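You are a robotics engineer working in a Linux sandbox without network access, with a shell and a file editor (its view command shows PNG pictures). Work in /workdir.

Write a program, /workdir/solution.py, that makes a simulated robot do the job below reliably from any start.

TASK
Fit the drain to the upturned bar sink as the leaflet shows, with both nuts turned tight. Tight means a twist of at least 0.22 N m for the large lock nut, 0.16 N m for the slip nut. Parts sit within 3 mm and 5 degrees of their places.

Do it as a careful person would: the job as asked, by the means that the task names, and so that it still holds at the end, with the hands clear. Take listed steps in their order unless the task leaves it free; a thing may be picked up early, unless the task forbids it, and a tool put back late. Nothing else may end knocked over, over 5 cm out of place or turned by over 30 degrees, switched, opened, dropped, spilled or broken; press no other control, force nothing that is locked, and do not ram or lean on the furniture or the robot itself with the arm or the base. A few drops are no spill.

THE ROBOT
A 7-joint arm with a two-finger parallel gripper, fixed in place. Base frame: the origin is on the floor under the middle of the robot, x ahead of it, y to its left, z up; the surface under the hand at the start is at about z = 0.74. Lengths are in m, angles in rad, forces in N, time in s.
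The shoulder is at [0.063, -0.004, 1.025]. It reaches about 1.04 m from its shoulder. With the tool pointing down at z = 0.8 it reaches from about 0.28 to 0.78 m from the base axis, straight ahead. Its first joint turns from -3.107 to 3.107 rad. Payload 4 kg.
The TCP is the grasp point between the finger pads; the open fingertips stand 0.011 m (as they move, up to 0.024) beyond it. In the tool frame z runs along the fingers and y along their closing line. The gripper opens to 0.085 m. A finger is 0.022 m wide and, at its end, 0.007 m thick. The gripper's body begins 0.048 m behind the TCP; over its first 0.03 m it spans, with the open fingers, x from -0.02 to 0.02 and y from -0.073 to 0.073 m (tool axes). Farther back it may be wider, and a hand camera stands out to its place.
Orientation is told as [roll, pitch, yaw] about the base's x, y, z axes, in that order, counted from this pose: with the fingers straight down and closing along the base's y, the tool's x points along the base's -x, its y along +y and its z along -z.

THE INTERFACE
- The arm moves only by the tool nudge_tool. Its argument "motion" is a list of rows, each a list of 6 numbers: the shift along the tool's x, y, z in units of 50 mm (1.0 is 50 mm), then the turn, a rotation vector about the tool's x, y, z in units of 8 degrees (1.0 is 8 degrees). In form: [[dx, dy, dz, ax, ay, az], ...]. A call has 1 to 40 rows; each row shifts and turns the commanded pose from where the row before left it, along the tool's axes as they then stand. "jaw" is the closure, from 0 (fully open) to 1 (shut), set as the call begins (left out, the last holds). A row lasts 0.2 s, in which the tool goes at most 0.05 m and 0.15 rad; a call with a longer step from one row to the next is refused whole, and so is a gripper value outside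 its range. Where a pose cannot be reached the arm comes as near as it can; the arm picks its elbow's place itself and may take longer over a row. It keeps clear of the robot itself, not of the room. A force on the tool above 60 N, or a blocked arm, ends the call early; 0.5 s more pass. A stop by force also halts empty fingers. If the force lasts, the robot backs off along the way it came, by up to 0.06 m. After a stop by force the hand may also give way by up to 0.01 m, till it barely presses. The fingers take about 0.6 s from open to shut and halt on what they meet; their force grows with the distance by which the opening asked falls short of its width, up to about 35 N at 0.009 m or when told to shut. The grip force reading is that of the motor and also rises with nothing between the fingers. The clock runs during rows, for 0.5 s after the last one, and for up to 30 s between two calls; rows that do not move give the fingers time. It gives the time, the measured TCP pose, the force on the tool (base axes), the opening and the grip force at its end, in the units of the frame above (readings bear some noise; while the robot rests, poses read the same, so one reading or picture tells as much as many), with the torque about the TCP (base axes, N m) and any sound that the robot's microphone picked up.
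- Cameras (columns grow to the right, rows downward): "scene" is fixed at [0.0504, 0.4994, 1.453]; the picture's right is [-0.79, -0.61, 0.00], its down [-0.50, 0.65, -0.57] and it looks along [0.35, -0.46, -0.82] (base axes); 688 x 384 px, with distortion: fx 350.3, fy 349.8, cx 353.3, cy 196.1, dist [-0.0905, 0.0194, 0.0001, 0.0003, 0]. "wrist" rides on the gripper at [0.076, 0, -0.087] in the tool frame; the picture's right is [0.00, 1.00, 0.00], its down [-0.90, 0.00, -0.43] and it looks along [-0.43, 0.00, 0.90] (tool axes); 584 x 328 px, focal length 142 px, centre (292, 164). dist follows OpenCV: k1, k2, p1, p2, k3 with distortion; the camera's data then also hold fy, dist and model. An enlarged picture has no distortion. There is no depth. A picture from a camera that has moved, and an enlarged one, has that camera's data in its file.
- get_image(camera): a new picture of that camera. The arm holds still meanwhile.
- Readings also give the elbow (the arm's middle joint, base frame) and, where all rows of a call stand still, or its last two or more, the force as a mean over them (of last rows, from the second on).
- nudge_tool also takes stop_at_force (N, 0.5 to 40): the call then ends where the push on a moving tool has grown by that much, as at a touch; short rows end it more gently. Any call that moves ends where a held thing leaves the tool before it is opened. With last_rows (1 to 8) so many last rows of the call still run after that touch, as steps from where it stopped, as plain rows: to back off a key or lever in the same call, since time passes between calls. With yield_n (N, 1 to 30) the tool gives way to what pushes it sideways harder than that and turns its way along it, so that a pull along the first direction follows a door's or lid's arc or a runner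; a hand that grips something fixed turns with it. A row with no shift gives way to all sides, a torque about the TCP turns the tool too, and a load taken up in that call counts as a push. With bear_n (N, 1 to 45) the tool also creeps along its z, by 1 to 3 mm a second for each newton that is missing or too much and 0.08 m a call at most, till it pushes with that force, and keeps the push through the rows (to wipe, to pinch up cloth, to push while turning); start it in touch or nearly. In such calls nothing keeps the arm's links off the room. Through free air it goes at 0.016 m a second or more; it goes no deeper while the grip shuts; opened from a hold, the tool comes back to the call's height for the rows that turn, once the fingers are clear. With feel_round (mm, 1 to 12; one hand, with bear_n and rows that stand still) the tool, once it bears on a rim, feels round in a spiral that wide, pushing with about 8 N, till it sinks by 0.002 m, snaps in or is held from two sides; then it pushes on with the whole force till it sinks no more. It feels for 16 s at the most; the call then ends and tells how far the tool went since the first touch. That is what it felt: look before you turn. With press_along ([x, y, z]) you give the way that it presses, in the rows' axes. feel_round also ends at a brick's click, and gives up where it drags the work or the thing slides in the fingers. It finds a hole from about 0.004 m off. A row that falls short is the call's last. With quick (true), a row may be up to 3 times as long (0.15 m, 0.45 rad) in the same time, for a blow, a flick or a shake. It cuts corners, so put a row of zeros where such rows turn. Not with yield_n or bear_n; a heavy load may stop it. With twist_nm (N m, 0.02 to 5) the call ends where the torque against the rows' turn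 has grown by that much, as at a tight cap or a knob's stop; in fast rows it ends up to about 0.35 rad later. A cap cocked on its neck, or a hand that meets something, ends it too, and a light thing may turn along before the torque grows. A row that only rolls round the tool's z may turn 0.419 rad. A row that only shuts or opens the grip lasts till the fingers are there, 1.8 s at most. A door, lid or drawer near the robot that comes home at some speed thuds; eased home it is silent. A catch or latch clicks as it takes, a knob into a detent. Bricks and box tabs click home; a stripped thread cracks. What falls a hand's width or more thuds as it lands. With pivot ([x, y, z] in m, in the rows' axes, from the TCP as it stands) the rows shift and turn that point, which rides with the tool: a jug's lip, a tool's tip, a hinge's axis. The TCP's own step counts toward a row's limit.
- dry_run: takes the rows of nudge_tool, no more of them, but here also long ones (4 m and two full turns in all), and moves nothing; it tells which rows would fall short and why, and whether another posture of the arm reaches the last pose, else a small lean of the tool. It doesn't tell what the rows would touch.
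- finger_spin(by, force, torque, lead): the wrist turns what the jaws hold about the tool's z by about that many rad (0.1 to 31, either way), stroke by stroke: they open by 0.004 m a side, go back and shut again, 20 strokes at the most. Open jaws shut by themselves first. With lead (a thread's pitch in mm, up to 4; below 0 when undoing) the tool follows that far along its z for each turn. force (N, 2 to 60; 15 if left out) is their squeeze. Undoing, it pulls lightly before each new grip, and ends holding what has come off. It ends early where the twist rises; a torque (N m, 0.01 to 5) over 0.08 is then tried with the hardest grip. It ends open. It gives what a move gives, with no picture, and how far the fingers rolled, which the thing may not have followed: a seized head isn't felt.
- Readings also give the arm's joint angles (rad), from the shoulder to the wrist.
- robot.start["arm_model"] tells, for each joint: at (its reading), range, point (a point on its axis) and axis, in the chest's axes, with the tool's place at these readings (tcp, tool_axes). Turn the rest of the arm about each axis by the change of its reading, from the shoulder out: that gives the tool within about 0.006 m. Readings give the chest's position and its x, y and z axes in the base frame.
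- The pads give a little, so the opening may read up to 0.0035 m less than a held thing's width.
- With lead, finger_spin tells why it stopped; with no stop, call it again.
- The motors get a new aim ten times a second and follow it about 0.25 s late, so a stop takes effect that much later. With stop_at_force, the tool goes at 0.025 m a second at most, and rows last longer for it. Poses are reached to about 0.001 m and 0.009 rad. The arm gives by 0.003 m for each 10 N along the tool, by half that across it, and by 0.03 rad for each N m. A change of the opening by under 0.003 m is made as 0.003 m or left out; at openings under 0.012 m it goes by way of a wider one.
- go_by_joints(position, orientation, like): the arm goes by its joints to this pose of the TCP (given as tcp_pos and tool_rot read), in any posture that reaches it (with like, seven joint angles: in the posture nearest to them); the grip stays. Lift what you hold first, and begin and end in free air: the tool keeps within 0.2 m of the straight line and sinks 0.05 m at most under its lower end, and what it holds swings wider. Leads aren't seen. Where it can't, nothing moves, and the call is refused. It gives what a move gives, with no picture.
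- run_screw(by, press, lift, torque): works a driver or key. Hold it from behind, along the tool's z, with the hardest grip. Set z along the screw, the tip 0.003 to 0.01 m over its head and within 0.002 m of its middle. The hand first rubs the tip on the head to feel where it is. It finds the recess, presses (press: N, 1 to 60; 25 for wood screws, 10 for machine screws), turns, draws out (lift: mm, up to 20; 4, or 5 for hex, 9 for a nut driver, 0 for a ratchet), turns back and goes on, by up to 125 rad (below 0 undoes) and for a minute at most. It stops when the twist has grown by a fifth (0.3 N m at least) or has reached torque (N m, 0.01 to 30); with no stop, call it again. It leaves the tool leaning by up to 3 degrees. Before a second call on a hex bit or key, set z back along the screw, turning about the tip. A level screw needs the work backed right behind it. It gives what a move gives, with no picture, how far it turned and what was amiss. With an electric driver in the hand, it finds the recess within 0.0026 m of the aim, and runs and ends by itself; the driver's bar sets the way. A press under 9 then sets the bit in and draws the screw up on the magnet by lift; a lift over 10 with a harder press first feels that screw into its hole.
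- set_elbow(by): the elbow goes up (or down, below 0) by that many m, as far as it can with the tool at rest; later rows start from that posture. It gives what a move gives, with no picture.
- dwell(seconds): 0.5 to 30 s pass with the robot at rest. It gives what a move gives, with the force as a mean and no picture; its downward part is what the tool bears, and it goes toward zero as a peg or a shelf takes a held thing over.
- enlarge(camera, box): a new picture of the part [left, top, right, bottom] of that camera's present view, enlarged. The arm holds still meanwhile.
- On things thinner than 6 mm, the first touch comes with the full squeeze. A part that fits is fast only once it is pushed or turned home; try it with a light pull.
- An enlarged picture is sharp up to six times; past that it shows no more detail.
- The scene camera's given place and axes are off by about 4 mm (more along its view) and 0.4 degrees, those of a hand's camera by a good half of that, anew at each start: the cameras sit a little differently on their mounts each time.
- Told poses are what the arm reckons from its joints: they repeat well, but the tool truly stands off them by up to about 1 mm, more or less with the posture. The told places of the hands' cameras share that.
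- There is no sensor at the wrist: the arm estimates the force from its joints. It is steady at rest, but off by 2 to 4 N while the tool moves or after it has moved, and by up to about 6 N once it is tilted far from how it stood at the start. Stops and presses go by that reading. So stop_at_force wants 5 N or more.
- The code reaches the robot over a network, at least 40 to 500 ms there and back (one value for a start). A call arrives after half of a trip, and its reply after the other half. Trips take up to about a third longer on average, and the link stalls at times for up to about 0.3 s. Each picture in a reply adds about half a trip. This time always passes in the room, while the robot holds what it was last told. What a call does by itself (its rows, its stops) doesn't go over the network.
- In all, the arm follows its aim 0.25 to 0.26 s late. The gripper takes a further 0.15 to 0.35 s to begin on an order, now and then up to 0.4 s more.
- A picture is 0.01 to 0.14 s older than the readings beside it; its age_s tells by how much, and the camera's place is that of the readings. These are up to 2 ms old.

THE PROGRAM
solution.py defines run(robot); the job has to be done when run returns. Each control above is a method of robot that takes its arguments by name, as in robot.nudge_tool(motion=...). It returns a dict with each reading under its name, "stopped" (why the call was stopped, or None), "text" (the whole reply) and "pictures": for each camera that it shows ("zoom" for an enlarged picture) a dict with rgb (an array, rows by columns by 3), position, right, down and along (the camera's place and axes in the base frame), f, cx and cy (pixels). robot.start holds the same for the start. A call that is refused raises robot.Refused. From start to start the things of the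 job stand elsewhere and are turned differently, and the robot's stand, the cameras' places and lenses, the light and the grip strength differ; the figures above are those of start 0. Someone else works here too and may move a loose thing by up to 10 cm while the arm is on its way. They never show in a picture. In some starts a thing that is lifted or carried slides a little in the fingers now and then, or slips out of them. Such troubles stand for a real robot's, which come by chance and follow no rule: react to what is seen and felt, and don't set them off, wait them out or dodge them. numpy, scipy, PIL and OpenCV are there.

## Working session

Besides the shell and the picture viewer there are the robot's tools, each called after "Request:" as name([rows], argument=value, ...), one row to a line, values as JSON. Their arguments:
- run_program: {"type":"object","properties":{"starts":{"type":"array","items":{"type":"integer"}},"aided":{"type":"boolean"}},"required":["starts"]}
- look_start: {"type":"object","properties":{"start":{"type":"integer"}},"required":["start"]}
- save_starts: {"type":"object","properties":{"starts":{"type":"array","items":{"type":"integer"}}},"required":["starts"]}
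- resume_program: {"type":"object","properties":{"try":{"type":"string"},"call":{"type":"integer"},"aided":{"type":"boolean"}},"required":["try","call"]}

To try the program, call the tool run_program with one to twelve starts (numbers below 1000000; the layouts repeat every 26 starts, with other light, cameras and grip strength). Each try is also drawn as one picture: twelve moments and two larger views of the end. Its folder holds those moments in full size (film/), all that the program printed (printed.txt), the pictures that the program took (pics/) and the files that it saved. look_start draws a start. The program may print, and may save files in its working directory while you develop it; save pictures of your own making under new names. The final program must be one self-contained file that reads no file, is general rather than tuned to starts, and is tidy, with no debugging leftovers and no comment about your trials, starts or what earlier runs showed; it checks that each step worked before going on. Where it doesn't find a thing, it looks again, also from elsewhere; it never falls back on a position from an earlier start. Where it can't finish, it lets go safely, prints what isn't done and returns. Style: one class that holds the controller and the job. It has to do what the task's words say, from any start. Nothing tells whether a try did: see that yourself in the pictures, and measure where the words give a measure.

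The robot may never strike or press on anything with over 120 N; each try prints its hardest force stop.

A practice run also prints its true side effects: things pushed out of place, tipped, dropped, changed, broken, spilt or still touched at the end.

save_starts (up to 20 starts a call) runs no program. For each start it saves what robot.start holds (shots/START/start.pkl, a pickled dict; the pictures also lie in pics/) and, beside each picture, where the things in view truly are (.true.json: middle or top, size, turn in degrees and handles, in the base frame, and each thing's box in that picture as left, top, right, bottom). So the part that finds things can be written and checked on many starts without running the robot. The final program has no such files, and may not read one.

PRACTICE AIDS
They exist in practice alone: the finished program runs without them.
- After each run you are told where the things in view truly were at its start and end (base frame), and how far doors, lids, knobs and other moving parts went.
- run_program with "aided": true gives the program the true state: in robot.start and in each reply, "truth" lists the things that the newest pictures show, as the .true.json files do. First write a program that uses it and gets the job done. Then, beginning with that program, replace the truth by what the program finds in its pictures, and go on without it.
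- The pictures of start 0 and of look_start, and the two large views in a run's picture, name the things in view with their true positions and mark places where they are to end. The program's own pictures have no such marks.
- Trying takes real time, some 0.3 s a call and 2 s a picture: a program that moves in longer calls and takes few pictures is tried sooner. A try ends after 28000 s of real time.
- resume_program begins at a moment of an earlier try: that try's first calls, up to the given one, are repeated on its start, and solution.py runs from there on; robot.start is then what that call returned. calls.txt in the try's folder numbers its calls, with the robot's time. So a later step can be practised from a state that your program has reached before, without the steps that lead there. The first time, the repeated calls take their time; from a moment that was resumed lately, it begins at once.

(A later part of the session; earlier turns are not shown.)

```bash
cd /workdir && cat tmp/layouts.txt | cut -c1-260; ls runs; cat runs/020_start22/calls.txt | sed -n 150,200p | cut -c1-200
```

```text
0 [0.3702, 0.2729, 1.1294] [0.05 0.5  1.45] (384, 688, 3) (328, 584, 3) 142.5 [0.0, 0.0001, 1.0248]
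     collared washer [0.7, 0.213, 0.761] [0.037, 0.037, 0.014] -73.0 [0.754, 0.768]
     fiber ring [0.595, -0.165, 0.763] [0.059, 0.059, 0.002] 90.0 [0.762, 0.764]
     flanged tailpiece [0.505, 0.265, 0.791] [0.037, 0.037, 0.075] 90.0 [0.754, 0.829]
     large lock nut [0.507, -0.129, 0.76] [0.058, 0.058, 0.012] 68.0 [0.754, 0.766]
     leaflet [0.323, 0.038, 0.873] [0.42, 0.193, 0.265] 90.0 [0.74, 1.005]
     rubber gasket [0.685, -0.165, 0.764] [0.059, 0.059, 0.004] 90.0 [0.762, 0.766]
     slip nut [0.672, 0.289, 0.761] [0.048, 0.048, 0.015] -45.0 [0.754, 0.769]
     upturned bar sink [0.595, 0.05, 0.822] [0.25, 0.25, 0.137] 90.0 [0.754, 0.891]
1 [0.2264, -0.2999, 1.1519] [ 0.4  -0.5   1.45] (384, 688, 3) (328, 584, 3) 142.5 [-0.0, 0.0001, 1.0248]
     collared washer [0.518, -0.525, 0.761] [0.037, 0.037, 0.014] 12.0 [0.754, 0.768]
     fiber ring [0.605, -0.035, 0.763] [0.059, 0.059, 0.002] -90.0 [0.762, 0.764]
     flanged tailpiece [0.748, -0.431, 0.791] [0.037, 0.037, 0.075] 14.0 [0.754, 0.829]
     large lock nut [0.723, -0.057, 0.76] [0.058, 0.058, 0.012] -29.0 [0.754, 0.766]
     rubber gasket [0.515, -0.035, 0.764] [0.059, 0.059, 0.004] -90.0 [0.762, 0.766]
     slip nut [0.622, -0.526, 0.761] [0.048, 0.048, 0.015] 36.0 [0.754, 0.769]
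2 [0.4094, 0.0896, 1.1258] [0.05 0.65 1.45] (384, 688, 3) (328, 584, 3) 142.5 [0.0, 0.0, 1.0248]
     collared washer [0.532, 0.374, 0.761] [0.037, 0.037, 0.014] -94.0 [0.754, 0.768]
     fiber ring [0.645, -0.115, 0.763] [0.059, 0.059, 0.002] 90.0 [0.762, 0.764]
     flanged tailpiece [0.555, 0.315, 0.791] [0.037, 0.037, 0.075] 90.0 [0.754, 0.829]
     large lock nut [0.53, -0.093, 0.76] [0.058, 0.058, 0.012] 131.0 [0.754, 0.766]
     leaflet [0.371, 0.078, 0.873] [0.42, 0.193, 0.265] 89.0 [0.74, 1.005]
     rubber gasket [0.735, -0.115, 0.764] [0.059, 0.059, 0.004] 90.0 [0.762, 0.766]
     sink drain board [0.645, 0.1, 0.752] [0.58, 0.29, 0.024] 90.0 [0.74, 0.764]
     slip nut [0.643, 0.271, 0.761] [0.048, 0.048, 0.015] 49.0 [0.754, 0.769]
     upturned bar sink [0.645, 0.1, 0.822] [0.25, 0.25, 0.137] 90.0 [0.754, 0.891]
3 [0.29, -0.3031, 1.1061] [ 0.4  -0.65  1.45] (384, 688, 3) (328, 584, 3) 142.5 [0.0001, -0.0, 1.0249]
     collared washer [0.575, -0.388, 0.761] [0.037, 0.037, 0.014] -54.0 [0.754, 0.768]
     fiber ring [0.655, 0.015, 0.763] [0.059, 0.059, 0.002] -90.0 [0.762, 0.764]
     flanged tailpiece [0.678, -0.375, 0.791] [0.037, 0.037, 0.075] 165.0 [0.754, 0.829]
     large lock nut [0.745, 0.015, 0.76] [0.058, 0.058, 0.012] -90.0 [0.754, 0.766]
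     rubber gasket [0.565, 0.015, 0.764] [0.059, 0.059, 0.004] -90.0 [0.762, 0.766]
     slip nut [0.618, -0.484, 0.761] [0.048, 0.048, 0.015] -24.0 [0.754, 0.769]
4 [0.2766, -0.2547, 1.1464] [ 0.22 -0.5   1.45] (384, 688, 3) (328, 584, 3) 142.5 [-0.0, 0.0, 1.0248]
     collared washer [0.484, -0.478, 0.761] [0.037, 0.037, 0.014] -28.0 [0.754, 0.768]
     fiber ring [0.605, -0.085, 0.763] [0.059, 0.059, 0.002] -90.0 [0.762, 0.764]
     flanged tailpiece [0.695, -0.515, 0.791] [0.037, 0.037, 0.075] -90.0 [0.754, 0.829]
     large lock nut [0.695, -0.085, 0.76] [0.058, 0.058, 0.012] -90.0 [0.754, 0.766]
     rubber gasket [0.515, -0.085, 0.764] [0.059, 0.059, 0.004] -90.0 [0.762, 0.766]
     slip nut [0.591, -0.488, 0.761] [0.048, 0.048, 0.015] -108.0 [0.754, 0.769]
5 [0.3524, -0.2952, 1.1591] [0.22 0.5  1.45] (384, 688, 3) (328, 584, 3) 142.5 [0.0, -0.0001, 1.0248]
     collared washer [0.577, 0.358, 0.761] [0.037, 0.037, 0.014] -99.0 [0.754, 0.768]
     fiber ring [0.645, -0.115, 0.763] [0.059, 0.059, 0.002] 90.0 [0.762, 0.764]
     flanged tailpiece [0.568, 0.272, 0.791] [0.037, 0.037, 0.075] 44.0 [0.754, 0.829]
     large lock nut [0.555, -0.115, 0.76] [0.058, 0.058, 0.012] 90.0 [0.754, 0.766]
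     rubber gasket [0.735, -0.115, 0.764] [0.059, 0.059, 0.004] 90.0 [0.762, 0.766]
     slip nut [0.672, 0.386, 0.761] [0.048, 0.048, 0.015] -85.0 [0.754, 0.769]
6 [0.3757, 0.0275, 1.1381] [ 0.05 -0.5   1.45] (384, 688, 3) (328, 584, 3) 142.5 [0.0001, 0.0001, 1.0246]
     collared washer [0.514, -0.469, 0.761] [0.037, 0.037, 0.014] 116.0 [0.754, 0.768]
     fiber ring [0.605, 0.015, 0.763] [0.059, 0.059, 0.002] -90.0 [0.762, 0.764]
     flanged tailpiece [0.73, -0.377, 0.791] [0.037, 0.037, 0.075] -114.0 [0.754, 0.829]
     large lock nut [0.695, 0.015, 0.76] [0.058, 0.058, 0.012] -90.0 [0.754, 0.766]
     rubber gasket [0.515, 0.015, 0.764] [0.059, 0.059, 0.004] -90.0 [0.762, 0.766]
     slip nut [0.596, -0.374, 0.761] [0.048, 0.048, 0.015] -164.0 [0.754, 0.769]
     upturned bar sink [0.605, -0.2, 0.822] [0.25, 0.25, 0.137] -90.0 [0.754, 0.891]
7 [0.3011, -0.3481, 1.0611] [ 0.4  -0.5   1.29] (384, 688, 3) (328, 584, 3) 142.5 [-0.0002, -0.0001, 1.0249]
     collared washer [0.505, -0.368, 0.761] [0.037, 0.037, 0.014] -153.0 [0.754, 0.768]
     fiber ring [0.605, 0.015, 0.763] [0.059, 0.059, 0.002] -90.0 [0.762, 0.764]
     flanged tailpiece [0.66, -0.42, 0.791] [0.037, 0.037, 0.075] -103.0 [0.754, 0.829]
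     large lock nut [0.695, 0.015, 0.76] [0.058, 0.058, 0.012] -90.0 [0.754, 0.766]
     rubber gasket [0.515, 0.015, 0.764] [0.059, 0.059, 0.004] -90.0 [0.762, 0.766]
     slip nut [0.589, -0.389, 0.761] [0.048, 0.048, 0.015] 158.0 [0.754, 0.769]
     upturned bar sink [0.605, -0.2, 0.822] [0.25, 0.25, 0.137] -90.0 [0.754, 0.891]
8 [0.4465, 0.107, 1.1083] [ 0.22 -0.5   1.45] (384, 688, 3) (328, 584, 3) 142.5 [0.0, 0.0001, 1.0247]
     collared washer [0.572, -0.436, 0.761] [0.037, 0.037, 0.014] -153.0 [0.754, 0.768]
     fiber ring [0.655, 0.015, 0.763] [0.059, 0.059, 0.002] -90.0 [0.762, 0.764]
     flanged tailpiece [0.785, -0.378, 0.791] [0.037, 0.037, 0.075] 139.0 [0.754, 0.829]
     large lock nut [0.777, -0.016, 0.76] [0.058, 0.058, 0.012] -35.0 [0.754, 0.766]
     rubber gasket [0.565, 0.015, 0.764] [0.059, 0.059, 0.004] -90.0 [0.762, 0.766]
     slip nut [0.655, -0.415, 0.761] [0.048, 0.048, 0.015] -90.0 [0.754, 0.769]
9 [0.4176, -0.1927, 1.123] [ 0.05 -0.5   1.45] (384, 688, 3) (328, 584, 3) 142.5 [-0.0, -0.0001, 1.0249]
     collared washer [0.496, -0.316, 0.761] [0.037, 0.037, 0.014] -52.0 [0.754, 0.768]
     fiber ring [0.605, 0.065, 0.763] [0.059, 0.059, 0.002] -90.0 [0.762, 0.764]
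     flanged tailpiece [0.732, -0.36, 0.791] [0.037, 0.037, 0.075] -115.0 [0.754, 0.829]
     large lock nut [0.74, 0.049, 0.76] [0.058, 0.058, 0.012] 1.0 [0.754, 0.766]
     rubber gasket [0.515, 0.065, 0.764] [0.059, 0.059, 0.004] -90.0 [0.762, 0.766]
     sink drain board [0.605, -0.15, 0.752] [0.58, 0.29, 0.024] -90.0 [0.74, 0.764]
     slip nut [0.652, -0.373, 0.761] [0.048, 0.048, 0.015] 2.0 [0.754, 0.769]
     upturned bar sink [0.605, -0.15, 0.822] [0.25, 0.25, 0.137] -90.0 [0.754, 0.891]
10 [0.3339, 0.1719, 1.1484] [0.22 0.5  1.45] (384, 688, 3) (328, 584, 3) 142.5 [0.0001, -0.0001, 1.0247]
     collared washer [0.552, 0.472, 0.761] [0.037, 0.037, 0.014] 107.0 [0.754, 0.768]
     fiber ring [0.645, -0.015, 0.763] [0.059, 0.059, 0.002] 90.0 [0.762, 0.764]
     flanged tailpiece [0.555, 0.415, 0.791] [0.037, 0.037, 0.075] 90.0 [0.754, 0.829]
     large lock nut [0.569, 0.017, 0.76] [0.058, 0.058, 0.012] -176.0 [0.754, 0.766]
     leaflet [0.368, 0.212, 0.873] [0.42, 0.193, 0.265] 90.0 [0.74, 1.005]
     rubber gasket [0.735, -0.015, 0.764] [0.059, 0.059, 0.004] 90.0 [0.762, 0.766]
     slip nut [0.712, 0.413, 0.761] [0.048, 0.048, 0.015] 84.0 [0.754, 0.769]
     upturned bar sink [0.645, 0.2, 0.822] [0.25, 0.25, 0.137] 90.0 [0.754, 0.891]
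11 [0.3746, -0.0392, 1.1603] [ 0.05 -0.5   1.45] (384, 688, 3) (328, 584, 3) 142.5 [-0.0002, -0.0, 1.0247]
     collared washer [0.691, -0.405, 0.761] [0.037, 0.037, 0.014] 73.0 [0.754, 0.768]
     fiber ring [0.605, 0.065, 0.763] [0.059, 0.059, 0.002] -90.0 [0.762, 0.764]
     flanged tailpiece [0.694, -0.323, 0.791] [0.037, 0.037, 0.075] 60.0 [0.754, 0.829]
     large lock nut [0.695, 0.065, 0.76] [0.058, 0.058, 0.012] -90.0 [0.754, 0.766]
     rubber gasket [0.515, 0.065, 0.764] [0.059, 0.059, 0.004] -90.0 [0.762, 0.766]
     slip nut [0.591, -0.408, 0.761] [0.048, 0.048, 0.015] 115.0 [0.754, 0.769]
     upturned bar sink [0.605, -0.15, 0.822] [0.25, 0.25, 0.137] -90.0 [0.754, 0.891]
12 [0.4458, -0.3109, 1.0625] [ 0.05 -0.5   1.45] (384, 688, 3) (328, 584, 3) 142.5 [0.0001, 0.0, 1.0247]
     collared washer [0.515, -0.465, 0.761] [0.037, 0.037, 0.014] -90.0 [0.754, 0.768]
     fiber ring [0.605, -0.035, 0.763] [0.059, 0.059, 0.002] -90.0 [0.762, 0.764]
     flanged tailpiece [0.663, -0.443, 0.791] [0.037, 0.037, 0.075] 44.0 [0.754, 0.829]
     large lock nut [0.695, -0.035, 0.76] [0.058, 0.058, 0.012] -90.0 [0.754, 0.766]
     rubber gasket [0.515, -0.035, 0.764] [0.059, 0.059, 0.004] -90.0 [0.762, 0.766]
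     sink drain board [0.605, -0.25, 0.752] [0.58, 0.29, 0.024] -90.0 [0.74, 0.764]
     slip nut [0.595, -0.525, 0.761] [0.048, 0.048, 0.015] 71.0 [0.754, 0.769]
     upturned bar sink [0.605, -0.25, 0.822] [0.25, 0.25, 0.137] -90.0 [0.754, 0.891]
13 [0.4565, -0.0567, 1.1268] [ 0.22 -0.5   1.45] (384, 688, 3) (328, 584, 3) 142.5 [0.0002, -0.0001, 1.0249]
     collared washer [0.521, -0.481, 0.761] [0.037, 0.037, 0.014] -135.0 [0.754, 0.768]
     fiber ring [0.605, -0.035, 0.763] [0.059, 0.059, 0.002] -90.0 [0.762, 0.764]
     flanged tailpiece [0.746, -0.408, 0.791] [0.037, 0.037, 0.075] 179.0 [0.754, 0.829]
     large lock nut [0.69, -0.057, 0.76] [0.058, 0.058, 0.012] -23.0 [0.754, 0.766]
     rubber gasket [0.515, -0.035, 0.764] [0.059, 0.059, 0.004] -90.0 [0.762, 0.766]
     slip nut [0.585, -0.49, 0.761] [0.048, 0.048, 0.015] 2.0 [0.754, 0.769]
     upturned bar sink [0.605, -0.25, 0.822] [0.25, 0.25, 0.137] -90.0 [0.754, 0.891]
14 [0.2591, -0.273, 1.1618] [ 0.4  -0.5   1.45] (384, 688, 3) (328, 584, 3) 142.5 [0.0, -0.0002, 1.025]
     collared washer [0.602, -0.462, 0.761] [0.037, 0.037, 0.014] 92.0 [0.754, 0.768]
     fiber ring [0.605, -0.085, 0.763] [0.059, 0.059, 0.002] -90.0 [0.762, 0.764]
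     flanged tailpiece [0.68, -0.472, 0.791] [0.037, 0.037, 0.075] -167.0 [0.754, 0.829]
     large lock nut [0.726, -0.116, 0.76] [0.058, 0.058, 0.012] -109.0 [0.754, 0.766]
     rubber gasket [0.515, -0.085, 0.764] [0.059, 0.059, 0.004] -90.0 [0.762, 0.766]
     slip nut [0.631, -0.6, 0.757] [0.048, 0.048, 0.015] 145.0 [0.735, 0.779]
15 [0.3708, 0.0646, 1.1347] [ 0.05 -0.5   1.29] (384, 688, 3) (328, 584, 3) 142.5 [-0.0, 0.0001, 1.0245]
     collared washer [0.591, -0.362, 0.761] [0.037, 0.037, 0.014] 84.0 [0.754, 0.768]
     fiber ring [0.655, 0.015, 0.763] [0.059, 0.059, 0.002] -90.0 [0.762, 0.764]
     flanged tailpiece [0.745, -0.415, 0.791] [0.037, 0.037, 0.075] -90.0 [0.754, 0.829]
     large lock nut [0.745, 0.015, 0.76] [0.058, 0.058, 0.012] -90.0 [0.754, 0.766]
     rubber gasket [0.565, 0.015, 0.764] [0.059, 0.059, 0.004] -90.0 [0.762, 0.766]
     slip nut [0.596, -0.487, 0.761] [0.048, 0.048, 0.015] 54.0 [0.754, 0.769]
16 [0.4472, -0.1068, 1.1441] [ 0.22 -0.5   1.45] (384, 688, 3) (328, 584, 3) 142.5 [-0.0, -0.0001, 1.0247]
     collared washer [0.687, -0.282, 0.761] [0.037, 0.037, 0.014] -180.0 [0.754, 0.768]
     fiber ring [0.304, -0.608, 0.763] [0.059, 0.059, 0.002] 45.0 [0.762, 0.764]
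     flanged tailpiece [0.529, -0.274, 0.791] [0.037, 0.037, 0.075] 138.0 [0.754, 0.829]
     large lock nut [0.235, -0.51, 0.76] [0.058, 0.058, 0.012] 131.0 [0.754, 0.766]
     leaflet [0.272, -0.247, 0.873] [0.42, 0.193, 0.265] 45.0 [0.74, 1.005]
     rubber gasket [0.368, -0.672, 0.764] [0.059, 0.059, 0.004] 45.0 [0.762, 0.766]
     slip nut [0.592, -0.316, 0.761] [0.048, 0.048, 0.015] 148.0 [0.754, 0.769]
17 [0.4255, 0.1735, 1.1063] [ 0.22 -0.5   1.45] (384, 688, 3) (328, 584, 3) 142.5 [0.0, -0.0001, 1.0249]
     collared washer [0.569, -0.342, 0.761] [0.037, 0.037, 0.014] -63.0 [0.754, 0.768]
     fiber ring [0.655, 0.065, 0.763] [0.059, 0.059, 0.002] -90.0 [0.762, 0.764]
     flanged tailpiece [0.791, -0.32, 0.791] [0.037, 0.037, 0.075] 173.0 [0.754, 0.829]
     large lock nut [0.745, 0.065, 0.76] [0.058, 0.058, 0.012] -90.0 [0.754, 0.766]
     rubber gasket [0.565, 0.065, 0.764] [0.059, 0.059, 0.004] -90.0 [0.762, 0.766]
     slip nut [0.58, -0.413, 0.761] [0.048, 0.048, 0.015] -34.0 [0.754, 0.769]
18 [0.3647, -0.2801, 1.1486] [0.22 0.5  1.45] (384, 688, 3) (328, 584, 3) 142.5 [0.0001, -0.0002, 1.0247]
     collared washer [0.673, 0.321, 0.761] [0.037, 0.037, 0.014] -83.0 [0.754, 0.768]
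     fiber ring [0.645, -0.115, 0.763] [0.059, 0.059, 0.002] 90.0 [0.762, 0.764]
     flanged tailpiece [0.562, 0.282, 0.791] [0.037, 0.037, 0.075] -91.0 [0.754, 0.829]
     large lock nut [0.555, -0.115, 0.76] [0.058, 0.058, 0.012] 90.0 [0.754, 0.766]
     leaflet [0.375, 0.026, 0.873] [0.42, 0.193, 0.265] 91.0 [0.74, 1.005]
     rubber gasket [0.735, -0.115, 0.764] [0.059, 0.059, 0.004] 90.0 [0.762, 0.766]
     slip nut [0.535, 0.388, 0.761] [0.048, 0.048, 0.015] 38.0 [0.754, 0.769]
19 [0.4603, -0.0042, 1.0596] [ 0.4  -0.5   1.45] (384, 688, 3) (328, 584, 3) 142.5 [-0.0, 0.0001, 1.0248]
     collared washer [0.648, -0.329, 0.761] [0.037, 0.037, 0.014] 180.0 [0.754, 0.768]
     fiber ring [0.605, 0.165, 0.763] [0.059, 0.059, 0.002] -90.0 [0.762, 0.764]
     flanged tailpiece [0.628, -0.245, 0.791] [0.037, 0.037, 0.075] 32.0 [0.754, 0.829]
     large lock nut [0.728, 0.167, 0.76] [0.058, 0.058, 0.012] 63.0 [0.754, 0.766]
     rubber gasket [0.515, 0.165, 0.764] [0.059, 0.059, 0.004] -90.0 [0.762, 0.766]
     sink drain board [0.605, -0.05, 0.752] [0.58, 0.29, 0.024] -90.0 [0.74, 0.764]
     slip nut [0.52, -0.336, 0.761] [0.048, 0.048, 0.015] -107.0 [0.754, 0.769]
     upturned bar sink [0.605, -0.05, 0.822] [0.25, 0.25, 0.137] -90.0 [0.754, 0.891]
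20 [0.3508, 0.1359, 1.1471] [ 0.22 -0.5   1.29] (384, 688, 3) (328, 584, 3) 142.5 [0.0, -0.0002, 1.0249]
     collared washer [0.517, -0.485, 0.761] [0.037, 0.037, 0.014] 120.0 [0.754, 0.768]
     fiber ring [0.605, 0.015, 0.763] [0.059, 0.059, 0.002] -90.0 [0.762, 0.764]
     flanged tailpiece [0.725, -0.417, 0.791] [0.037, 0.037, 0.075] -111.0 [0.754, 0.829]
     large lock nut [0.72, 0.014, 0.76] [0.058, 0.058, 0.012] -139.0 [0.754, 0.766]
     rubber gasket [0.515, 0.015, 0.764] [0.059, 0.059, 0.004] -90.0 [0.762, 0.766]
     slip nut [0.634, -0.438, 0.761] [0.048, 0.048, 0.015] 149.0 [0.754, 0.769]
21 [0.4504, -0.303, 1.0588] [ 0.22 -0.5   1.29] (384, 688, 3) (328, 584, 3) 142.5 [0.0, -0.0001, 1.0248]
     collared washer [0.525, -0.328, 0.761] [0.037, 0.037, 0.014] -123.0 [0.754, 0.768]
     fiber ring [0.605, 0.065, 0.763] [0.059, 0.059, 0.002] -90.0 [0.762, 0.764]
     flanged tailpiece [0.695, -0.365, 0.791] [0.037, 0.037, 0.075] -90.0 [0.754, 0.829]
     large lock nut [0.697, 0.027, 0.76] [0.058, 0.058, 0.012] 23.0 [0.754, 0.766]
     rubber gasket [0.515, 0.065, 0.764] [0.059, 0.059, 0.004] -90.0 [0.762, 0.766]
     sink drain board [0.605, -0.15, 0.752] [0.58, 0.29, 0.024] -90.0 [0.74, 0.764]
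     slip nut [0.59, -0.408, 0.761] [0.048, 0.048, 0.015] 83.0 [0.754, 0.769]
     upturned bar sink [0.605, -0.15, 0.822] [0.25, 0.25, 0.137] -90.0 [0.754, 0.891]
22 [0.3756, -0.0124, 1.1534] [ 0.22 -0.5   1.29] (384, 688, 3) (328, 584, 3) 142.5 [-0.0001, -0.0, 1.0247]
     collared washer [0.511, -0.482, 0.761] [0.037, 0.037, 0.014] 100.0 [0.754, 0.768]
     fiber ring [0.605, 0.015, 0.763] [0.059, 0.059, 0.002] -90.0 [0.762, 0.764]
     flanged tailpiece [0.732, -0.399, 0.791] [0.037, 0.037, 0.075] 75.0 [0.754, 0.829]
     large lock nut [0.695, 0.015, 0.76] [0.058, 0.058, 0.012] -90.0 [0.754, 0.766]
     rubber gasket [0.515, 0.015, 0.764] [0.059, 0.059, 0.004] -90.0 [0.762, 0.766]
     slip nut [0.601, -0.455, 0.761] [0.048, 0.048, 0.015] 26.0 [0.754, 0.769]
     upturned bar sink [0.605, -0.2, 0.822] [0.25, 0.25, 0.137] -90.0 [0.754, 0.891]
23 [0.35, 0.1378, 1.1536] [ 0.22 -0.5   1.29] (384, 688, 3) (328, 584, 3) 142.5 [0.0, -0.0001, 1.0249]
     collared washer [0.485, -0.469, 0.761] [0.037, 0.037, 0.014] 107.0 [0.754, 0.768]
     fiber ring [0.605, -0.085, 0.763] [0.059, 0.059, 0.002] -90.0 [0.762, 0.764]
     flanged tailpiece [0.618, -0.47, 0.791] [0.037, 0.037, 0.075] 151.0 [0.754, 0.829]
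     large lock nut [0.695, -0.085, 0.76] [0.058, 0.058, 0.012] -90.0 [0.754, 0.766]
     rubber gasket [0.515, -0.085, 0.764] [0.059, 0.059, 0.004] -90.0 [0.762, 0.766]
     slip nut [0.604, -0.553, 0.761] [0.048, 0.048, 0.015] -164.0 [0.754, 0.769]
24 [0.3757, 0.0211, 1.1263] [ 0.05 -0.5   1.45] (384, 688, 3) (328, 584, 3) 142.5 [0.0, 0.0, 1.0248]
     collared washer [0.528, -0.425, 0.761] [0.037, 0.037, 0.014] 87.0 [0.754, 0.768]
     fiber ring [0.605, 0.015, 0.763] [0.059, 0.059, 0.002] -90.0 [0.762, 0.764]
     flanged tailpiece [0.72, -0.362, 0.791] [0.037, 0.037, 0.075] -117.0 [0.754, 0.829]
     large lock nut [0.682, 0.001, 0.76] [0.058, 0.058, 0.012] -172.0 [0.754, 0.766]
     rubber gasket [0.515, 0.015, 0.764] [0.059, 0.059, 0.004] -90.0 [0.762, 0.766]
     slip nut [0.616, -0.483, 0.761] [0.048, 0.048, 0.015] -77.0 [0.754, 0.769]
     upturned bar sink [0.605, -0.2, 0.822] [0.25, 0.25, 0.137] -90.0 [0.754, 0.891]
25 [0.4587, -0.0347, 1.1088] [0.22 0.5  1.45] (384, 688, 3) (328, 584, 3) 142.5 [0.0, -0.0, 1.0247]
     collared washer [0.519, -0.114, 0.761] [0.037, 0.037, 0.014] 3.0 [0.754, 0.768]
     fiber ring [0.605, 0.265, 0.763] [0.059, 0.059, 0.002] -90.0 [0.762, 0.764]
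     flanged tailpiece [0.663, -0.118, 0.791] [0.037, 0.037, 0.075] -92.0 [0.754, 0.829]
     large lock nut [0.708, 0.237, 0.76] [0.058, 0.058, 0.012] 102.0 [0.754, 0.766]
     rubber gasket [0.515, 0.265, 0.764] [0.059, 0.059, 0.004] -90.0 [0.762, 0.766]
     sink drain board [0.605, 0.05, 0.752] [0.58, 0.29, 0.024] -90.0 [0.74, 0.764]
     slip nut [0.59, -0.187, 0.761] [0.048, 0.048, 0.015] 35.0 [0.754, 0.769]
     upturned bar sink [0.605, 0.05, 0.822] [0.25, 0.25, 0.137] -90.0 [0.754, 0.891]
002_start1
004_start22
005_start22
006_start22
007_start22
007_start24
008_start22
008_start24
009_start22
010_start22
011_start22
012_start22
013_start22
014_start22
015_start22
016_start22
017_start22
018_start22
019_start37
019_start45
019_start51
020_start22
150 283.1 s nudge_tool
151 284.2 s nudge_tool
152 287.2 s nudge_tool
153 289.5 s nudge_tool
154 290.7 s nudge_tool
155 291.8 s nudge_tool
156 291.9 s enlarge
157 293.4 s nudge_tool
158 298.0 s nudge_tool
159 306.7 s nudge_tool
160 308.7 s nudge_tool
161 310.5 s nudge_tool
162 319.9 s nudge_tool
163 321.6 s nudge_tool
164 327.8 s nudge_tool
165 329.7 s nudge_tool
166 340.3 s nudge_tool
167 342.0 s nudge_tool
168 348.2 s nudge_tool
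169 350.0 s nudge_tool
170 359.2 s nudge_tool
171 361.2 s nudge_tool
172 367.4 s nudge_tool
173 369.3 s nudge_tool
174 378.7 s nudge_tool
175 381.5 s nudge_tool
176 387.7 s nudge_tool
177 389.6 s nudge_tool
178 398.2 s nudge_tool
179 400.1 s nudge_tool
180 406.3 s nudge_tool
181 408.2 s nudge_tool
182 416.8 s nudge_tool
183 418.6 s nudge_tool
184 424.9 s nudge_tool
185 426.7 s nudge_tool
186 438.9 s nudge_tool
187 441.2 s nudge_tool
188 447.4 s nudge_tool
189 449.3 s nudge_tool
190 450.6 s nudge_tool
191 451.7 s nudge_tool
192 452.7 s nudge_tool
193 453.8 s nudge_tool
194 454.8 s nudge_tool
195 455.9 s nudge_tool
196 456.9 s nudge_tool
197 457.9 s nudge_tool
198 459.0 s nudge_tool
199 460.0 s nudge_tool
200 461.0 s nudge_tool
```

```bash
cd /workdir && cat tmp/off.py tmp/dsheet.py; sed -n 1,95p runs/020_start22/log.txt | cut -c1-170; ls runs/020_start22/v_*.pkl | tr '\n' ' ' | sed 's/runs.020_start22.//g'
```

```text
import sys,pickle,glob,time; sys.path.insert(0,'/workdir')
from core import *
import core
PARTS={p.name:p for p in (DRAIN,*ORDER)}
TN={'rubber gasket':'rubber gasket','fiber ring':'fiber ring','lock nut':'large lock nut','collared washer':'collared washer','tailpiece':'flanged tailpiece','slip nut':'slip nut'}
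def load(f):
    d=pickle.load(open(f,'rb')); o=DrainFitter.__new__(DrainFitter); o.p,o.R,o.gap=d['p'],d['R'],d['gap']; o.mount=d.get('mount',np.zeros(6)); o.middle=d.get('middle'); o.board_axes=d.get('board_axes'); o.loose={}; o.fixtures=[]
    w=o.view_of(d['pic']); w.raw=d['pic']['rgb']; w.truth=d['truth']; return o,w
def fits(run):
    out=[]
    with open(run+'/fits.pkl','rb') as f:
        while True:
            try: out.append(pickle.load(f))
            except EOFError: return out
def draw(o,w,things,text='',k=1.5):
    im=cv2.resize(np.ascontiguousarray(w.raw[:,:,::-1]),None,fx=k,fy=k,interpolation=cv2.INTER_CUBIC)
    for part,pose,others in things:
        P,T=o.outline(w,part,pose,others,40); P=P[o.in_sight(w,P)]
        for u in o.project(w,P): cv2.circle(im,tuple(np.round((u*k+(k-1)/2)*8).astype(int).tolist()),7,(255,0,255),-1,cv2.LINE_AA,3)
    cv2.putText(im,text,(int(k*125),18),0,0.55,(0,255,255),2); return im
def sheet(out,ims,cols,crop=True):
    ims=[i[:,int(i.shape[1]*.2):int(i.shape[1]*.8)] for i in ims] if crop else list(ims)
    while len(ims)%cols: ims.append(np.zeros_like(ims[0]))
    cv2.imwrite(out,np.vstack([np.hstack(ims[i:i+cols]) for i in range(0,len(ims),cols)]))
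import cv2,pickle,numpy as np,sys
out,cols,h=sys.argv[1],int(sys.argv[2]),int(sys.argv[3]); ims=[]
for f in sys.argv[4:]:
    im=np.ascontiguousarray(pickle.load(open(f,'rb'))['pic']['rgb'][:,:,::-1]); im=cv2.resize(im,(int(im.shape[1]*h/im.shape[0]),h),interpolation=cv2.INTER_AREA if im.shape[0]>h else cv2.INTER_CUBIC)
    cv2.putText(im,f.split('/')[-2][9:]+' '+f.split('/')[-1][2:-4],(4,14),0,0.45,(0,255,255),1); ims.append(im)
while len(ims)%cols: ims.append(np.zeros_like(ims[0]))
cv2.imwrite(out,np.vstack([np.hstack(ims[i:i+cols]) for i in range(0,len(ims),cols)]))
  1     1   jaws 85 -> 85.2 Mz 0.00
  6    22   loc drain OK  0.75 [607.2, -200.5, 872.8] d [-4.4, -7.9, 0.3] slant 0.0
  8    25   loc drain OK  0.72 [607.3, -200.2, 872.3] d [0.1, 0.3, -0.2] slant 0.0
 10    30   loc drain OK  0.74 [606.3, -201.2, 872.0] d [-0.8, -0.7, -0.5] slant 0.0
 12    34   loc drain OK  0.73 [606.8, -200.7, 871.8] d [-0.4, -0.2, -0.7] slant 0.0
 14    39   loc drain OK  0.74 [606.2, -199.7, 871.8] d [-1.0, 0.8, -0.7] slant 0.0
 14    39 mount [-0.6, -0.2, -0.5, -2.5, -0.9, -0.8] drain [606.1, -200.5, 872.5] board -90.0
 15    41   jaws 85 -> 85.2 Mz -0.04
 18    47 survey {'fiber': [607.0, 16.0, 763.0], 'lock ': [696.0, 16.0, 761.0], 'rubbe': [516.0, 16.0, 762.0]}
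 19    51   jaws 85 -> 85.2 Mz 0.08
 21    55 survey {'slip ': [603.0, -457.0, 756.0], 'tailp': [734.0, -400.0, 791.0], 'colla': [513.0, -483.0, 760.0]}
 21    55 ===== rubber gasket
 25    65   jaws 85 -> 85.2 Mz -0.07
 27    67 survey {'fiber': [608.0, 16.0, 762.0], 'rubbe': [517.0, 16.0, 763.0]}
 27    67 grip rubber gasket [516.4, 41.5, 786.2] swing 0.0 lean 0
 28    73   jaws 22 -> 22.4 Mz -0.02
 31    77   loc rubber gasket OK  0.75 [516.2, 13.9, 764.1] d [-1.1, -2.4, 0.8] slant 0.3
 31    77 grip rubber gasket [516.9, -11.3, 786.9] swing 0.0 lean 0
 36    85   steer err [-0.01, -0.02, -0.26] F [-0.8, 1.4, 2.7]
 37    85   loc rubber gasket OK  0.69 [516.0, 13.6, 764.0] d [-0.1, -0.3, 0.1] slant 0.2
 38    87   jaws -1 -> 8.0 Mz -0.01
 40    88   loc rubber gasket OK  0.65 [516.6, 13.3, 784.7] d [0.3, -0.1, 0.1] slant 0.5
 40    88   held [0.1, -24.9, 22.3] [0.1, 0.4] gap 8.0 moved 0.3
 43    95   loc rubber gasket OK  0.71 [571.7, -150.3, 913.0] d [-0.2, 1.0, -0.0] slant 0.1
 43    95   held [-0.4, -25.8, 22.3] [0.2, 0.4] gap 8.0 moved 1.0
 45    97   loc drain OK  0.81 [605.9, -200.8, 872.5] d [-0.2, -0.3, -0.0] slant 0.0
 47    99   loc rubber gasket OK  0.68 [606.4, -201.9, 905.0] d [0.2, -0.5, -0.3] slant 0.1
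 47    99   held [0.0, -25.3, 22.7] [0.1, 0.4] gap 8.0 moved 0.7
 52   105   steer err [0.52, 0.67, -0.53] F [0.3, 2.0, 2.1]
 53   106   feel False off [0.32, -0.46, 0.56] F [0.4, 2.0, 2.1]
 54   108   jaws 22 -> 21.6 Mz -0.05
 57   110   loc rubber gasket OK  0.58 [606.3, -200.5, 869.8] d [0.2, -0.0, 13.8] slant 15.5
 58   112   jaws 49 -> 49.6 Mz 0.04
 62   119   steer err [-0.23, 0.02, 0.22] F [2.4, 2.1, 2.4]
 63   123   STOP stopped in row 17: the force on the tool changed by as much as was asked; the commanded pose now lies on the r [0.6066, -0.2004, 0.9001] [1.3, 2.8, 3.6] 
 63   123   feel True off [0.91, -0.42, 20.71] F [1.3, 2.8, 3.6]
 66   128   loc rubber gasket OK  0.52 [605.7, -200.8, 867.8] d [-0.4, -0.3, 11.8] slant 10.4
 67   129   jaws 49 -> 49.6 Mz 0.07
 71   137   steer err [-0.43, -0.68, 0.22] F [0.8, 2.2, 0.1]
 72   141   STOP stopped in row 17: the force on the tool changed by as much as was asked; the commanded pose now lies on the r [0.6066, -0.2008, 0.9] [2.6, 1.3, 3.1] [-0
 72   141   feel True off [-0.21, -0.19, 20.89] F [2.6, 1.3, 3.1]
 75   147   loc rubber gasket OK  0.49 [605.4, -200.8, 865.0] d [-0.7, -0.2, 9.0] slant 5.3
 76   149   jaws 49 -> 49.6 Mz 0.06
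 80   157   steer err [0.27, 0.32, -0.18] F [-0.7, 2.5, 0.9]
 81   162   feel False off [-0.8, 0.53, -0.03] F [-0.4, 3.3, -0.1]
 84   168   loc rubber gasket OK  0.53 [605.2, -200.7, 855.9] d [-0.9, -0.2, -0.1] slant 2.5
 84   168 ===== fiber ring
 88   178   jaws 85 -> 85.2 Mz 0.00
 90   180 survey {'fiber': [607.0, 16.0, 762.0], 'lock ': [696.0, 16.0, 761.0]}
 90   180 grip fiber ring [606.7, 16.0, 777.4] swing 1.5 lean 0
 91   185   jaws 73 -> 73.2 Mz -0.08
 94   193   loc fiber ring OK  0.81 [605.9, 14.6, 762.5] d [-0.8, -1.4, 0.6] slant 0.3
 94   193 grip fiber ring [605.9, 14.6, 778.1] swing -1.6 lean 0
 99   207   steer err [-0.46, -0.03, -0.65] F [0.4, 1.9, 1.1]
100   207   loc fiber ring OK  0.80 [606.4, 13.8, 763.1] d [0.5, -0.8, 0.6] slant 0.2
101   210   jaws 56 -> 58.8 Mz -0.02
103   211   loc fiber ring OK  0.81 [605.9, 14.0, 783.6] d [0.3, -0.3, -0.6] slant 0.3
103   211   held [1.2, -0.3, 14.9] [0.1, -0.3] gap 58.8 moved 0.7
106   218   loc fiber ring OK  0.79 [570.6, -150.6, 911.7] d [0.0, -0.0, 0.1] slant 0.3
106   218   held [1.2, -0.3, 14.7] [0.1, -0.4] gap 58.8 moved 0.1
108   220   loc drain OK  0.82 [606.4, -200.9, 872.8] d [0.2, -0.4, 0.3] slant 0.0
110   222   loc fiber ring OK  0.78 [605.8, -201.4, 904.1] d [-0.4, -0.3, -0.2] slant 0.4
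110   222   held [1.0, 0.2, 15.0] [0.1, -0.4] gap 58.8 moved 0.6
115   228   steer err [0.01, 0.34, 0.19] F [1.4, -1.1, 1.9]
116   230   feel False off [-0.53, -0.26, 0.08] F [-0.2, 0.6, 2.2]
117   232   jaws 73 -> 72.8 Mz 0.04
120   234   loc fiber ring OK  0.77 [607.3, -200.9, 859.9] d [1.1, -0.4, 0.9] slant 0.8
120   234 ===== lock nut
124   244   jaws 85 -> 84.8 Mz -0.06
126   247 survey {'lock ': [696.0, 15.0, 760.0]}
126   247 grip lock nut [696.4, 15.4, 776.0] swing 0.3 lean 0
127   251   jaws 71 -> 70.8 Mz -0.12
130   256   loc lock nut OK  0.84 [696.0, 14.3, 759.7] d [-0.4, -1.1, -0.5] slant 0.4
130   256 grip lock nut [695.9, 14.3, 775.3] swing 0.3 lean 0
135   264   steer err [-0.58, -0.17, 0.16] F [2.4, 2.3, 3.1]
136   264   loc lock nut OK  0.87 [696.3, 13.8, 760.0] d [0.4, -0.4, 0.4] slant 0.4
137   266   jaws 48 -> 56.8 Mz 0.00
139   267   loc lock nut OK  0.86 [696.2, 13.5, 780.2] d [-0.4, -0.8, 0.2] slant 0.4
139   267   held [-0.0, 0.7, 15.5] [-0.1, 0.2] gap 56.8 moved 0.9
142   274   loc lock nut OK  0.84 [571.9, -150.9, 917.2] d [0.4, 0.3, -0.0] slant 0.2
142   274   held [0.3, 0.3, 15.5] [-0.2, 0.2] gap 56.8 moved 0.5
144   276   loc drain OK  0.86 [606.1, -201.0, 872.5] d [-0.0, -0.5, 0.0] slant 0.0
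146   278   loc lock nut OK  0.84 [606.4, -201.6, 909.0] d [0.1, -0.0, -0.1] slant 0.2
146   278   held [0.4, 0.2, 15.6] [-0.2, 0.2] gap 56.8 moved 0.1
151   284   steer err [0.06, -0.18, 0.11] F [1.0, 1.4, 0.5]
152   287   feel False off [-0.18, -0.73, 4.47] F [-0.5, 3.0, 7.0]
153   290   jaws 71 -> 70.8 Mz 0.03
156   292   loc lock nut OK  0.83 [605.5, -200.5, 871.1] d [-0.6, 0.0, 2.4] slant 0.5
157   293   jaws 69 -> 70.8 Mz -0.01
160   309   feel False off [0.09, -0.82, 0.37] F [0.1, 0.3, 1.9]
161   310   jaws 52 -> 56.0 Mz 0.02
162   320   swing 1.500 -> -1.500 at -1.504 z 871.1 Mz 0.08 F [1.2, 1.1, 1.6] gap 56.0
163   322   jaws 69 -> 69.6 Mz 0.06
164   328   swing -1.504 -> 1.500 at 1.495 z 870.2 Mz -0.10 F [0.1, 1.8, 0.4] gap 69.6
165   330   jaws 52 -> 57.6 Mz -0.07
v_004.pkl v_006.pkl v_008.pkl v_010.pkl v_012.pkl v_014.pkl v_018.pkl v_021.pkl v_027.pkl v_031.pkl v_037.pkl v_040.pkl v_043.pkl v_045.pkl v_047.pkl v_057.pkl v_066.pkl v_075.pkl v_084.pkl v_090.pkl v_094.pkl v_100.pkl v_103.pkl v_106.pkl v_108.pkl v_110.pkl v_120.pkl v_126.pkl v_130.pkl v_136.pkl v_139.pkl v_142.pkl v_144.pkl v_146.pkl v_156.pkl v_207.pkl v_213.pkl v_217.pkl v_223.pkl v_226.pkl v_229.pkl v_231.pkl v_233.pkl v_243.pkl v_249.pkl v_253.pkl v_259.pkl v_262.pkl v_265.pkl v_267.pkl v_269.pkl v_279.pkl v_285.pkl v_289.pkl v_295.pkl v_298.pkl v_301.pkl v_303.pkl v_305.pkl v_316.pkl v_361.pkl v_385.pkl 
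```

```bash
cd /workdir && R=runs/020_start22; python3 tmp/dsheet.py tmp/a.png 3 330 $R/v_136.pkl $R/v_156.pkl $R/v_207.pkl $R/v_295.pkl $R/v_316.pkl $R/v_385.pkl
```

```text
(no output)
```

View /workdir/tmp/a.png

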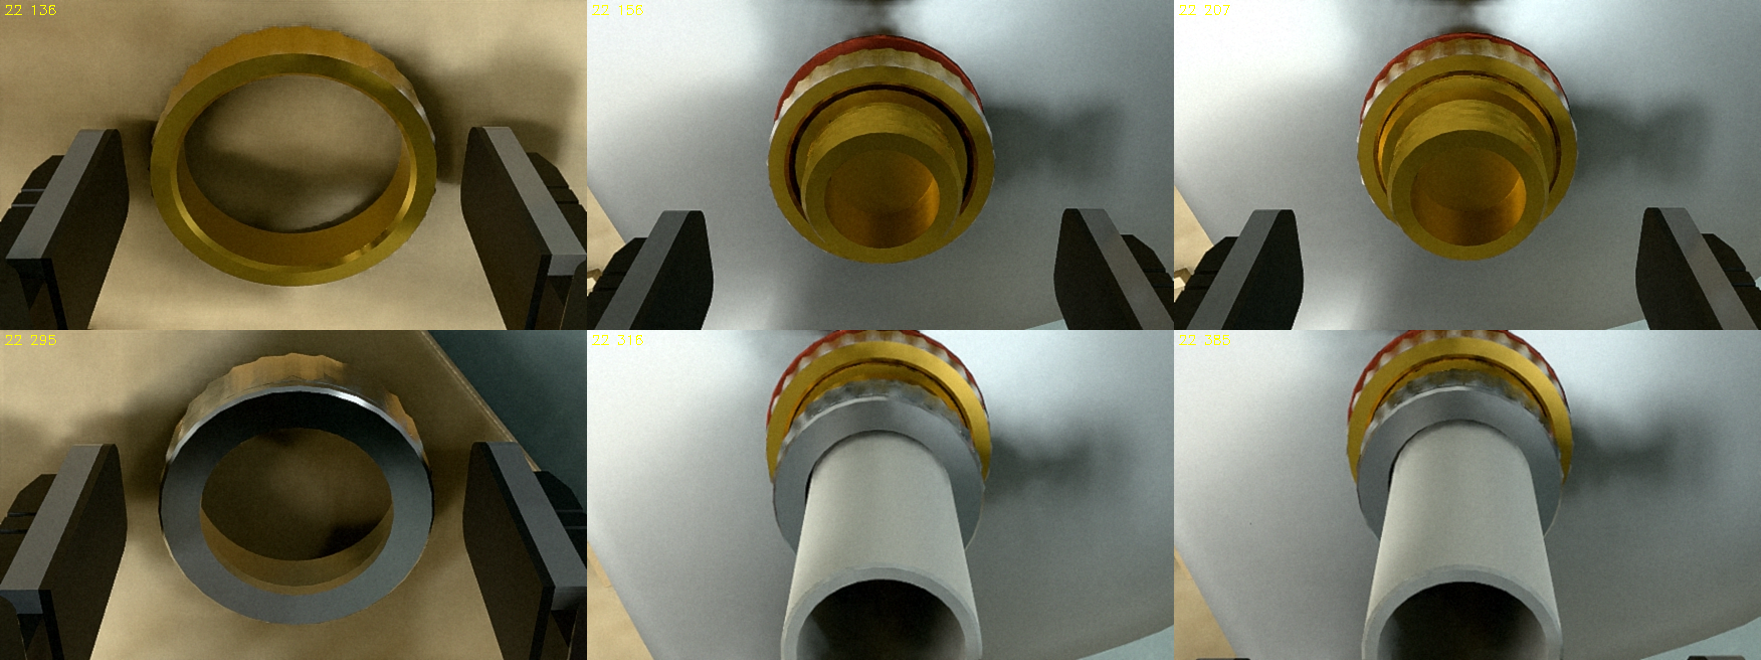

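```bash
cd /workdir && cat > tmp/e1.py <<'E'
import numpy as np
def run(robot):
    p=np.array(robot.start['tcp_pos'])
    def go(tag,rows,n=1,**k):
        nonlocal p
        for _ in range(n): r=robot.nudge_tool(motion=rows,**k)
        q=np.array(r['tcp_pos']); print(tag,'moved',np.round((q-p)*1e3,2),'expected',np.round(np.sum(rows,0)[:3]*50*n,2),r['tool_rot'],r['stopped']); p=q; return r
    r=go('0',[[0]*6]*3); print(r['text'])
    r=go('a .0004',[[0,0,.0004,0,0,0]]*40,4); print(r['text'])
    go('b .0014',[[0,0,.0014,0,0,0]]*40,2)
    go('c .0026',[[0,0,.0026,0,0,0]]*40,1)
    go('d .014',[[0,0,-.014,0,0,0]]*40,1)
    for k in ({},{'twist_nm':2}):
      for z in (.0004,.0014):
        for i in range(2):
            r=go('roll+ %s %s'%(z,k),[[0,0,z,0,0,.2]]*40,1,**k)
            go('roll- %s %s'%(z,k),[[0,0,z,0,0,-.2]]*40,1,**k)
    print(r['text'])
E
cp tmp/e1.py solution.py
```

```text
(no output)
```

Request:
run_program(starts=[22], aided=true)

```text
start 22: the program ran to its end; ended at 209 s after 25 calls; force stops 0; side effects: none; picture: runs/021_start22/film.png
truly, at the start (base frame, m): rubber gasket middle [0.515, 0.015, 0.764], turned -90.0 degrees; fiber ring middle [0.605, 0.015, 0.763], turned -90.0 degrees; collared washer middle [0.511, -0.482, 0.761], turned 100.0 degrees; flanged tailpiece middle [0.732, -0.399, 0.791], turned 75.0 degrees; large lock nut middle [0.695, 0.015, 0.76], turned -90.0 degrees; slip nut middle [0.601, -0.455, 0.761], turned 26.0 degrees; upturned bar sink middle [0.605, -0.2, 0.822], turned -90.0 degrees
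truly, at the end (base frame, m): rubber gasket middle [0.515, 0.015, 0.764], turned -90.0 degrees; fiber ring middle [0.605, 0.015, 0.763], turned -90.0 degrees; collared washer middle [0.511, -0.482, 0.761], turned 100.0 degrees; flanged tailpiece middle [0.732, -0.399, 0.791], turned 75.0 degrees; large lock nut middle [0.695, 0.015, 0.76], turned -90.0 degrees; slip nut middle [0.601, -0.455, 0.761], turned 26.0 degrees; upturned bar sink middle [0.605, -0.2, 0.822], turned -90.0 degrees
er_force: 0.0
joint angles: [1.899, -0.56, 1.166, 1.534, 0.522, 1.813, 2.48]
elbow: [0.1391, -0.204, 1.3837]
joints allow a turn about the tool's z of: [6.109, -0.873]
chest position: [-0.0001, -0.0, 1.0247]
chest axes: [[1.0, 0.0, 0.0], [0.0, 1.0, 0.0], [0.0, 0.0, 1.0]]
b .0014 moved [ 0.   0.2 -7.9] expected [0.  0.  5.6] [0.003, 0.003, -0.004] None
c .0026 moved [ 0.1 -0.3 -3.9] expected [0.  0.  5.2] [0.003, 0.003, -0.004] None
d .014 moved [-0.2 -0.2 28.1] expected [  0.   0. -28.] [0.003, 0.003, -0.004] None
roll+ 0.0004 {} moved [ 0.2  0.2 -0.2] expected [0.  0.  0.8] [-0.003, 0.003, -1.124] None
roll- 0.0004 {} moved [-0.2  0.3 -0.5] expected [0.  0.  0.8] [0.005, 0.003, -0.007] None
roll+ 0.0004 {} moved [0.3 0.  0.2] expected [0.  0.  0.8] [-0.006, 0.002, -1.122] None
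roll- 0.0004 {} moved [-0.1 -0.4 -0.2] expected [0.  0.  0.8] [0.005, 0.002, -0.004] None
roll+ 0.0014 {} moved [-0.1 -0.2 -3. ] expected [0.  0.  2.8] [-0.004, 0.004, -1.122] None
roll- 0.0014 {} moved [-0.1  0.3 -4.3] expected [0.  0.  2.8] [0.005, 0.002, -0.007] None
roll+ 0.0014 {} moved [-0.3  0.  -4.8] expected [0.  0.  2.8] [-0.003, 0.003, -1.122] None
roll- 0.0014 {} moved [ 0.6  0.  -3. ] expected [0.  0.  2.8] [0.009, 0.002, -0.005] None
roll+ 0.0004 {'twist_nm': 2} moved [-0.1  0.3 -0.7] expected [0.  0.  0.8] [-0.002, 0.004, -1.121] None
roll- 0.0004 {'twist_nm': 2} moved [-0.1 -0.5  0.5] expected [0.  0.  0.8] [0.007, 0.004, -0.005] None
roll+ 0.0004 {'twist_nm': 2} moved [ 0.   0.3 -0.3] expected [0.  0.  0.8] [-0.005, 0.005, -1.122] None
roll- 0.0004 {'twist_nm': 2} moved [-0.2  0.   0.1] expected [0.  0.  0.8] [0.007, 0.004, -0.002] None
roll+ 0.0014 {'twist_nm': 2} moved [ 0.4 -0.3 -4.1] expected [0.  0.  2.8] [-0.003, 0.003, -1.119] None
roll- 0.0014 {'twist_nm': 2} moved [-0.5  0.3 -3.8] expected [0.  0.  2.8] [0.007, 0.004, -0.002] None
roll+ 0.0014 {'twist_nm': 2} moved [ 0.4  0.  -3.8] expected [0.  0.  2.8] [-0.005, 0.002, -1.118] None
roll- 0.0014 {'twist_nm': 2} moved [-0.3  0.2 -3.9] expected [0.  0.  2.8] [0.005, 0.002, -0.004] None
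time: 200.1
tcp_pos: [0.3757, -0.0123, 1.1418]
tool_rot: [-0.005, 0.002, -1.118]
force: [-0.1, 0.9, 3.2]
moment: [-0.09, -0.03, -0.15]
grip_width: 0.0852
finger_force: 0.1
joint angles: [1.642, -0.271, 1.353, 1.573, 0.264, 1.634, 1.74]
elbow: [0.078, -0.1062, 1.4319]
joints allow a turn about the tool's z of: [5.061, -2.094]
chest position: [-0.0001, -0.0, 1.0247]
chest axes: [[1.0, 0.0, 0.0], [0.0, 1.0, 0.0], [0.0, 0.0, 1.0]]
```

```bash
cd /workdir && cat > tmp/e1.py <<'E'
import numpy as np
from scipy.spatial.transform import Rotation as Ro
def run(robot):
    p=np.array(robot.start['tcp_pos']); R=np.diag([-1.,1,-1])
    def go(tag,row,n=1,rows=40,**k):
        nonlocal p,R
        row=np.array(row,float); u=np.r_[row[:3]/50,row[3:]/np.radians(8)]
        for _ in range(n): r=robot.nudge_tool(motion=[u.tolist()]*rows,**k)
        q=np.array(r['tcp_pos']); Q=Ro.from_euler('xyz',r['tool_rot']).as_matrix()@np.diag([-1.,1,-1])
        print(tag,row,'moved(tool)',np.round(R.T@(q-p)*1e3/n/rows,3),np.round(Ro.from_matrix(R.T@Q).as_rotvec()/n/rows,5),r['stopped']); p=q; R=Q
    go('0',[0]*6,1,3)
    go('rot',[0,0,0,0,0,.0004],4)
    go('rot',[0,0,0,0,0,.0014],3)
    go('rot',[0,0,0,0,0,-.00126],4)
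    go('yaw',[0,0,0,0,0,.0785],1,10)
    go('a',[.06,0,0,0,0,0],3)
    go('a',[.04,.04,0,0,0,0],3)
    go('a',[-.14,0,0,0,0,0],3)
    go('rot',[0,0,0,.0004,.0004,0],3)
    go('rot',[0,0,0,-.0006,0,0],3)
E
cp tmp/e1.py solution.py
```

```text
(no output)
```

Request:
run_program(starts=[22], aided=true)

```text
start 22: the program ran to its end; ended at 228 s after 28 calls; force stops 0; side effects: none; picture: runs/022_start22/film.png
truly, at the start (base frame, m): rubber gasket middle [0.515, 0.015, 0.764], turned -90.0 degrees; fiber ring middle [0.605, 0.015, 0.763], turned -90.0 degrees; collared washer middle [0.511, -0.482, 0.761], turned 100.0 degrees; flanged tailpiece middle [0.732, -0.399, 0.791], turned 75.0 degrees; large lock nut middle [0.695, 0.015, 0.76], turned -90.0 degrees; slip nut middle [0.601, -0.455, 0.761], turned 26.0 degrees; upturned bar sink middle [0.605, -0.2, 0.822], turned -90.0 degrees
truly, at the end (base frame, m): rubber gasket middle [0.515, 0.015, 0.764], turned -90.0 degrees; fiber ring middle [0.605, 0.015, 0.763], turned -90.0 degrees; collared washer middle [0.511, -0.482, 0.761], turned 100.0 degrees; flanged tailpiece middle [0.732, -0.399, 0.791], turned 75.0 degrees; large lock nut middle [0.695, 0.015, 0.76], turned -90.0 degrees; slip nut middle [0.601, -0.455, 0.761], turned 26.0 degrees; upturned bar sink middle [0.605, -0.2, 0.822], turned -90.0 degrees
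0 [0. 0. 0. 0. 0. 0.] moved(tool) [0.    0.033 0.   ] [-0.001    0.001    0.00133] None
rot [0.     0.     0.     0.     0.     0.0004] moved(tool) [-0.001  0.001  0.   ] [ 1.0e-05 -0.0e+00  3.2e-04] None
rot [0.     0.     0.     0.     0.     0.0014] moved(tool) [ 0.     0.001 -0.002] [ 1.00e-05 -1.00e-05  1.38e-03] None
rot [ 0.       0.       0.       0.       0.      -0.00126] moved(tool) [-0.    -0.001 -0.   ] [-1.0e-05  0.0e+00 -1.2e-03] None
yaw [0.     0.     0.     0.     0.     0.0785] moved(tool) [-0.039  0.041  0.02 ] [-0.00016 -0.00016  0.079  ] None
a [0.06 0.   0.   0.   0.   0.  ] moved(tool) [ 0.102 -0.005 -0.004] [ 2.e-05  0.e+00 -2.e-05] None
a [0.04 0.04 0.   0.   0.   0.  ] moved(tool) [0. 0. 0.] [ 0.e+00  2.e-05 -0.e+00] None
a [-0.14  0.    0.    0.    0.    0.  ] moved(tool) [-0.1   -0.003  0.001] [0. 0. 0.] None
rot [0.     0.     0.     0.0004 0.0004 0.    ] moved(tool) [-0.002 -0.001 -0.   ] [3.2e-04 3.2e-04 1.0e-05] None
rot [ 0.      0.      0.     -0.0006  0.      0.    ] moved(tool) [-0.     0.001  0.003] [-4.7e-04  1.0e-05 -3.0e-05] None
```

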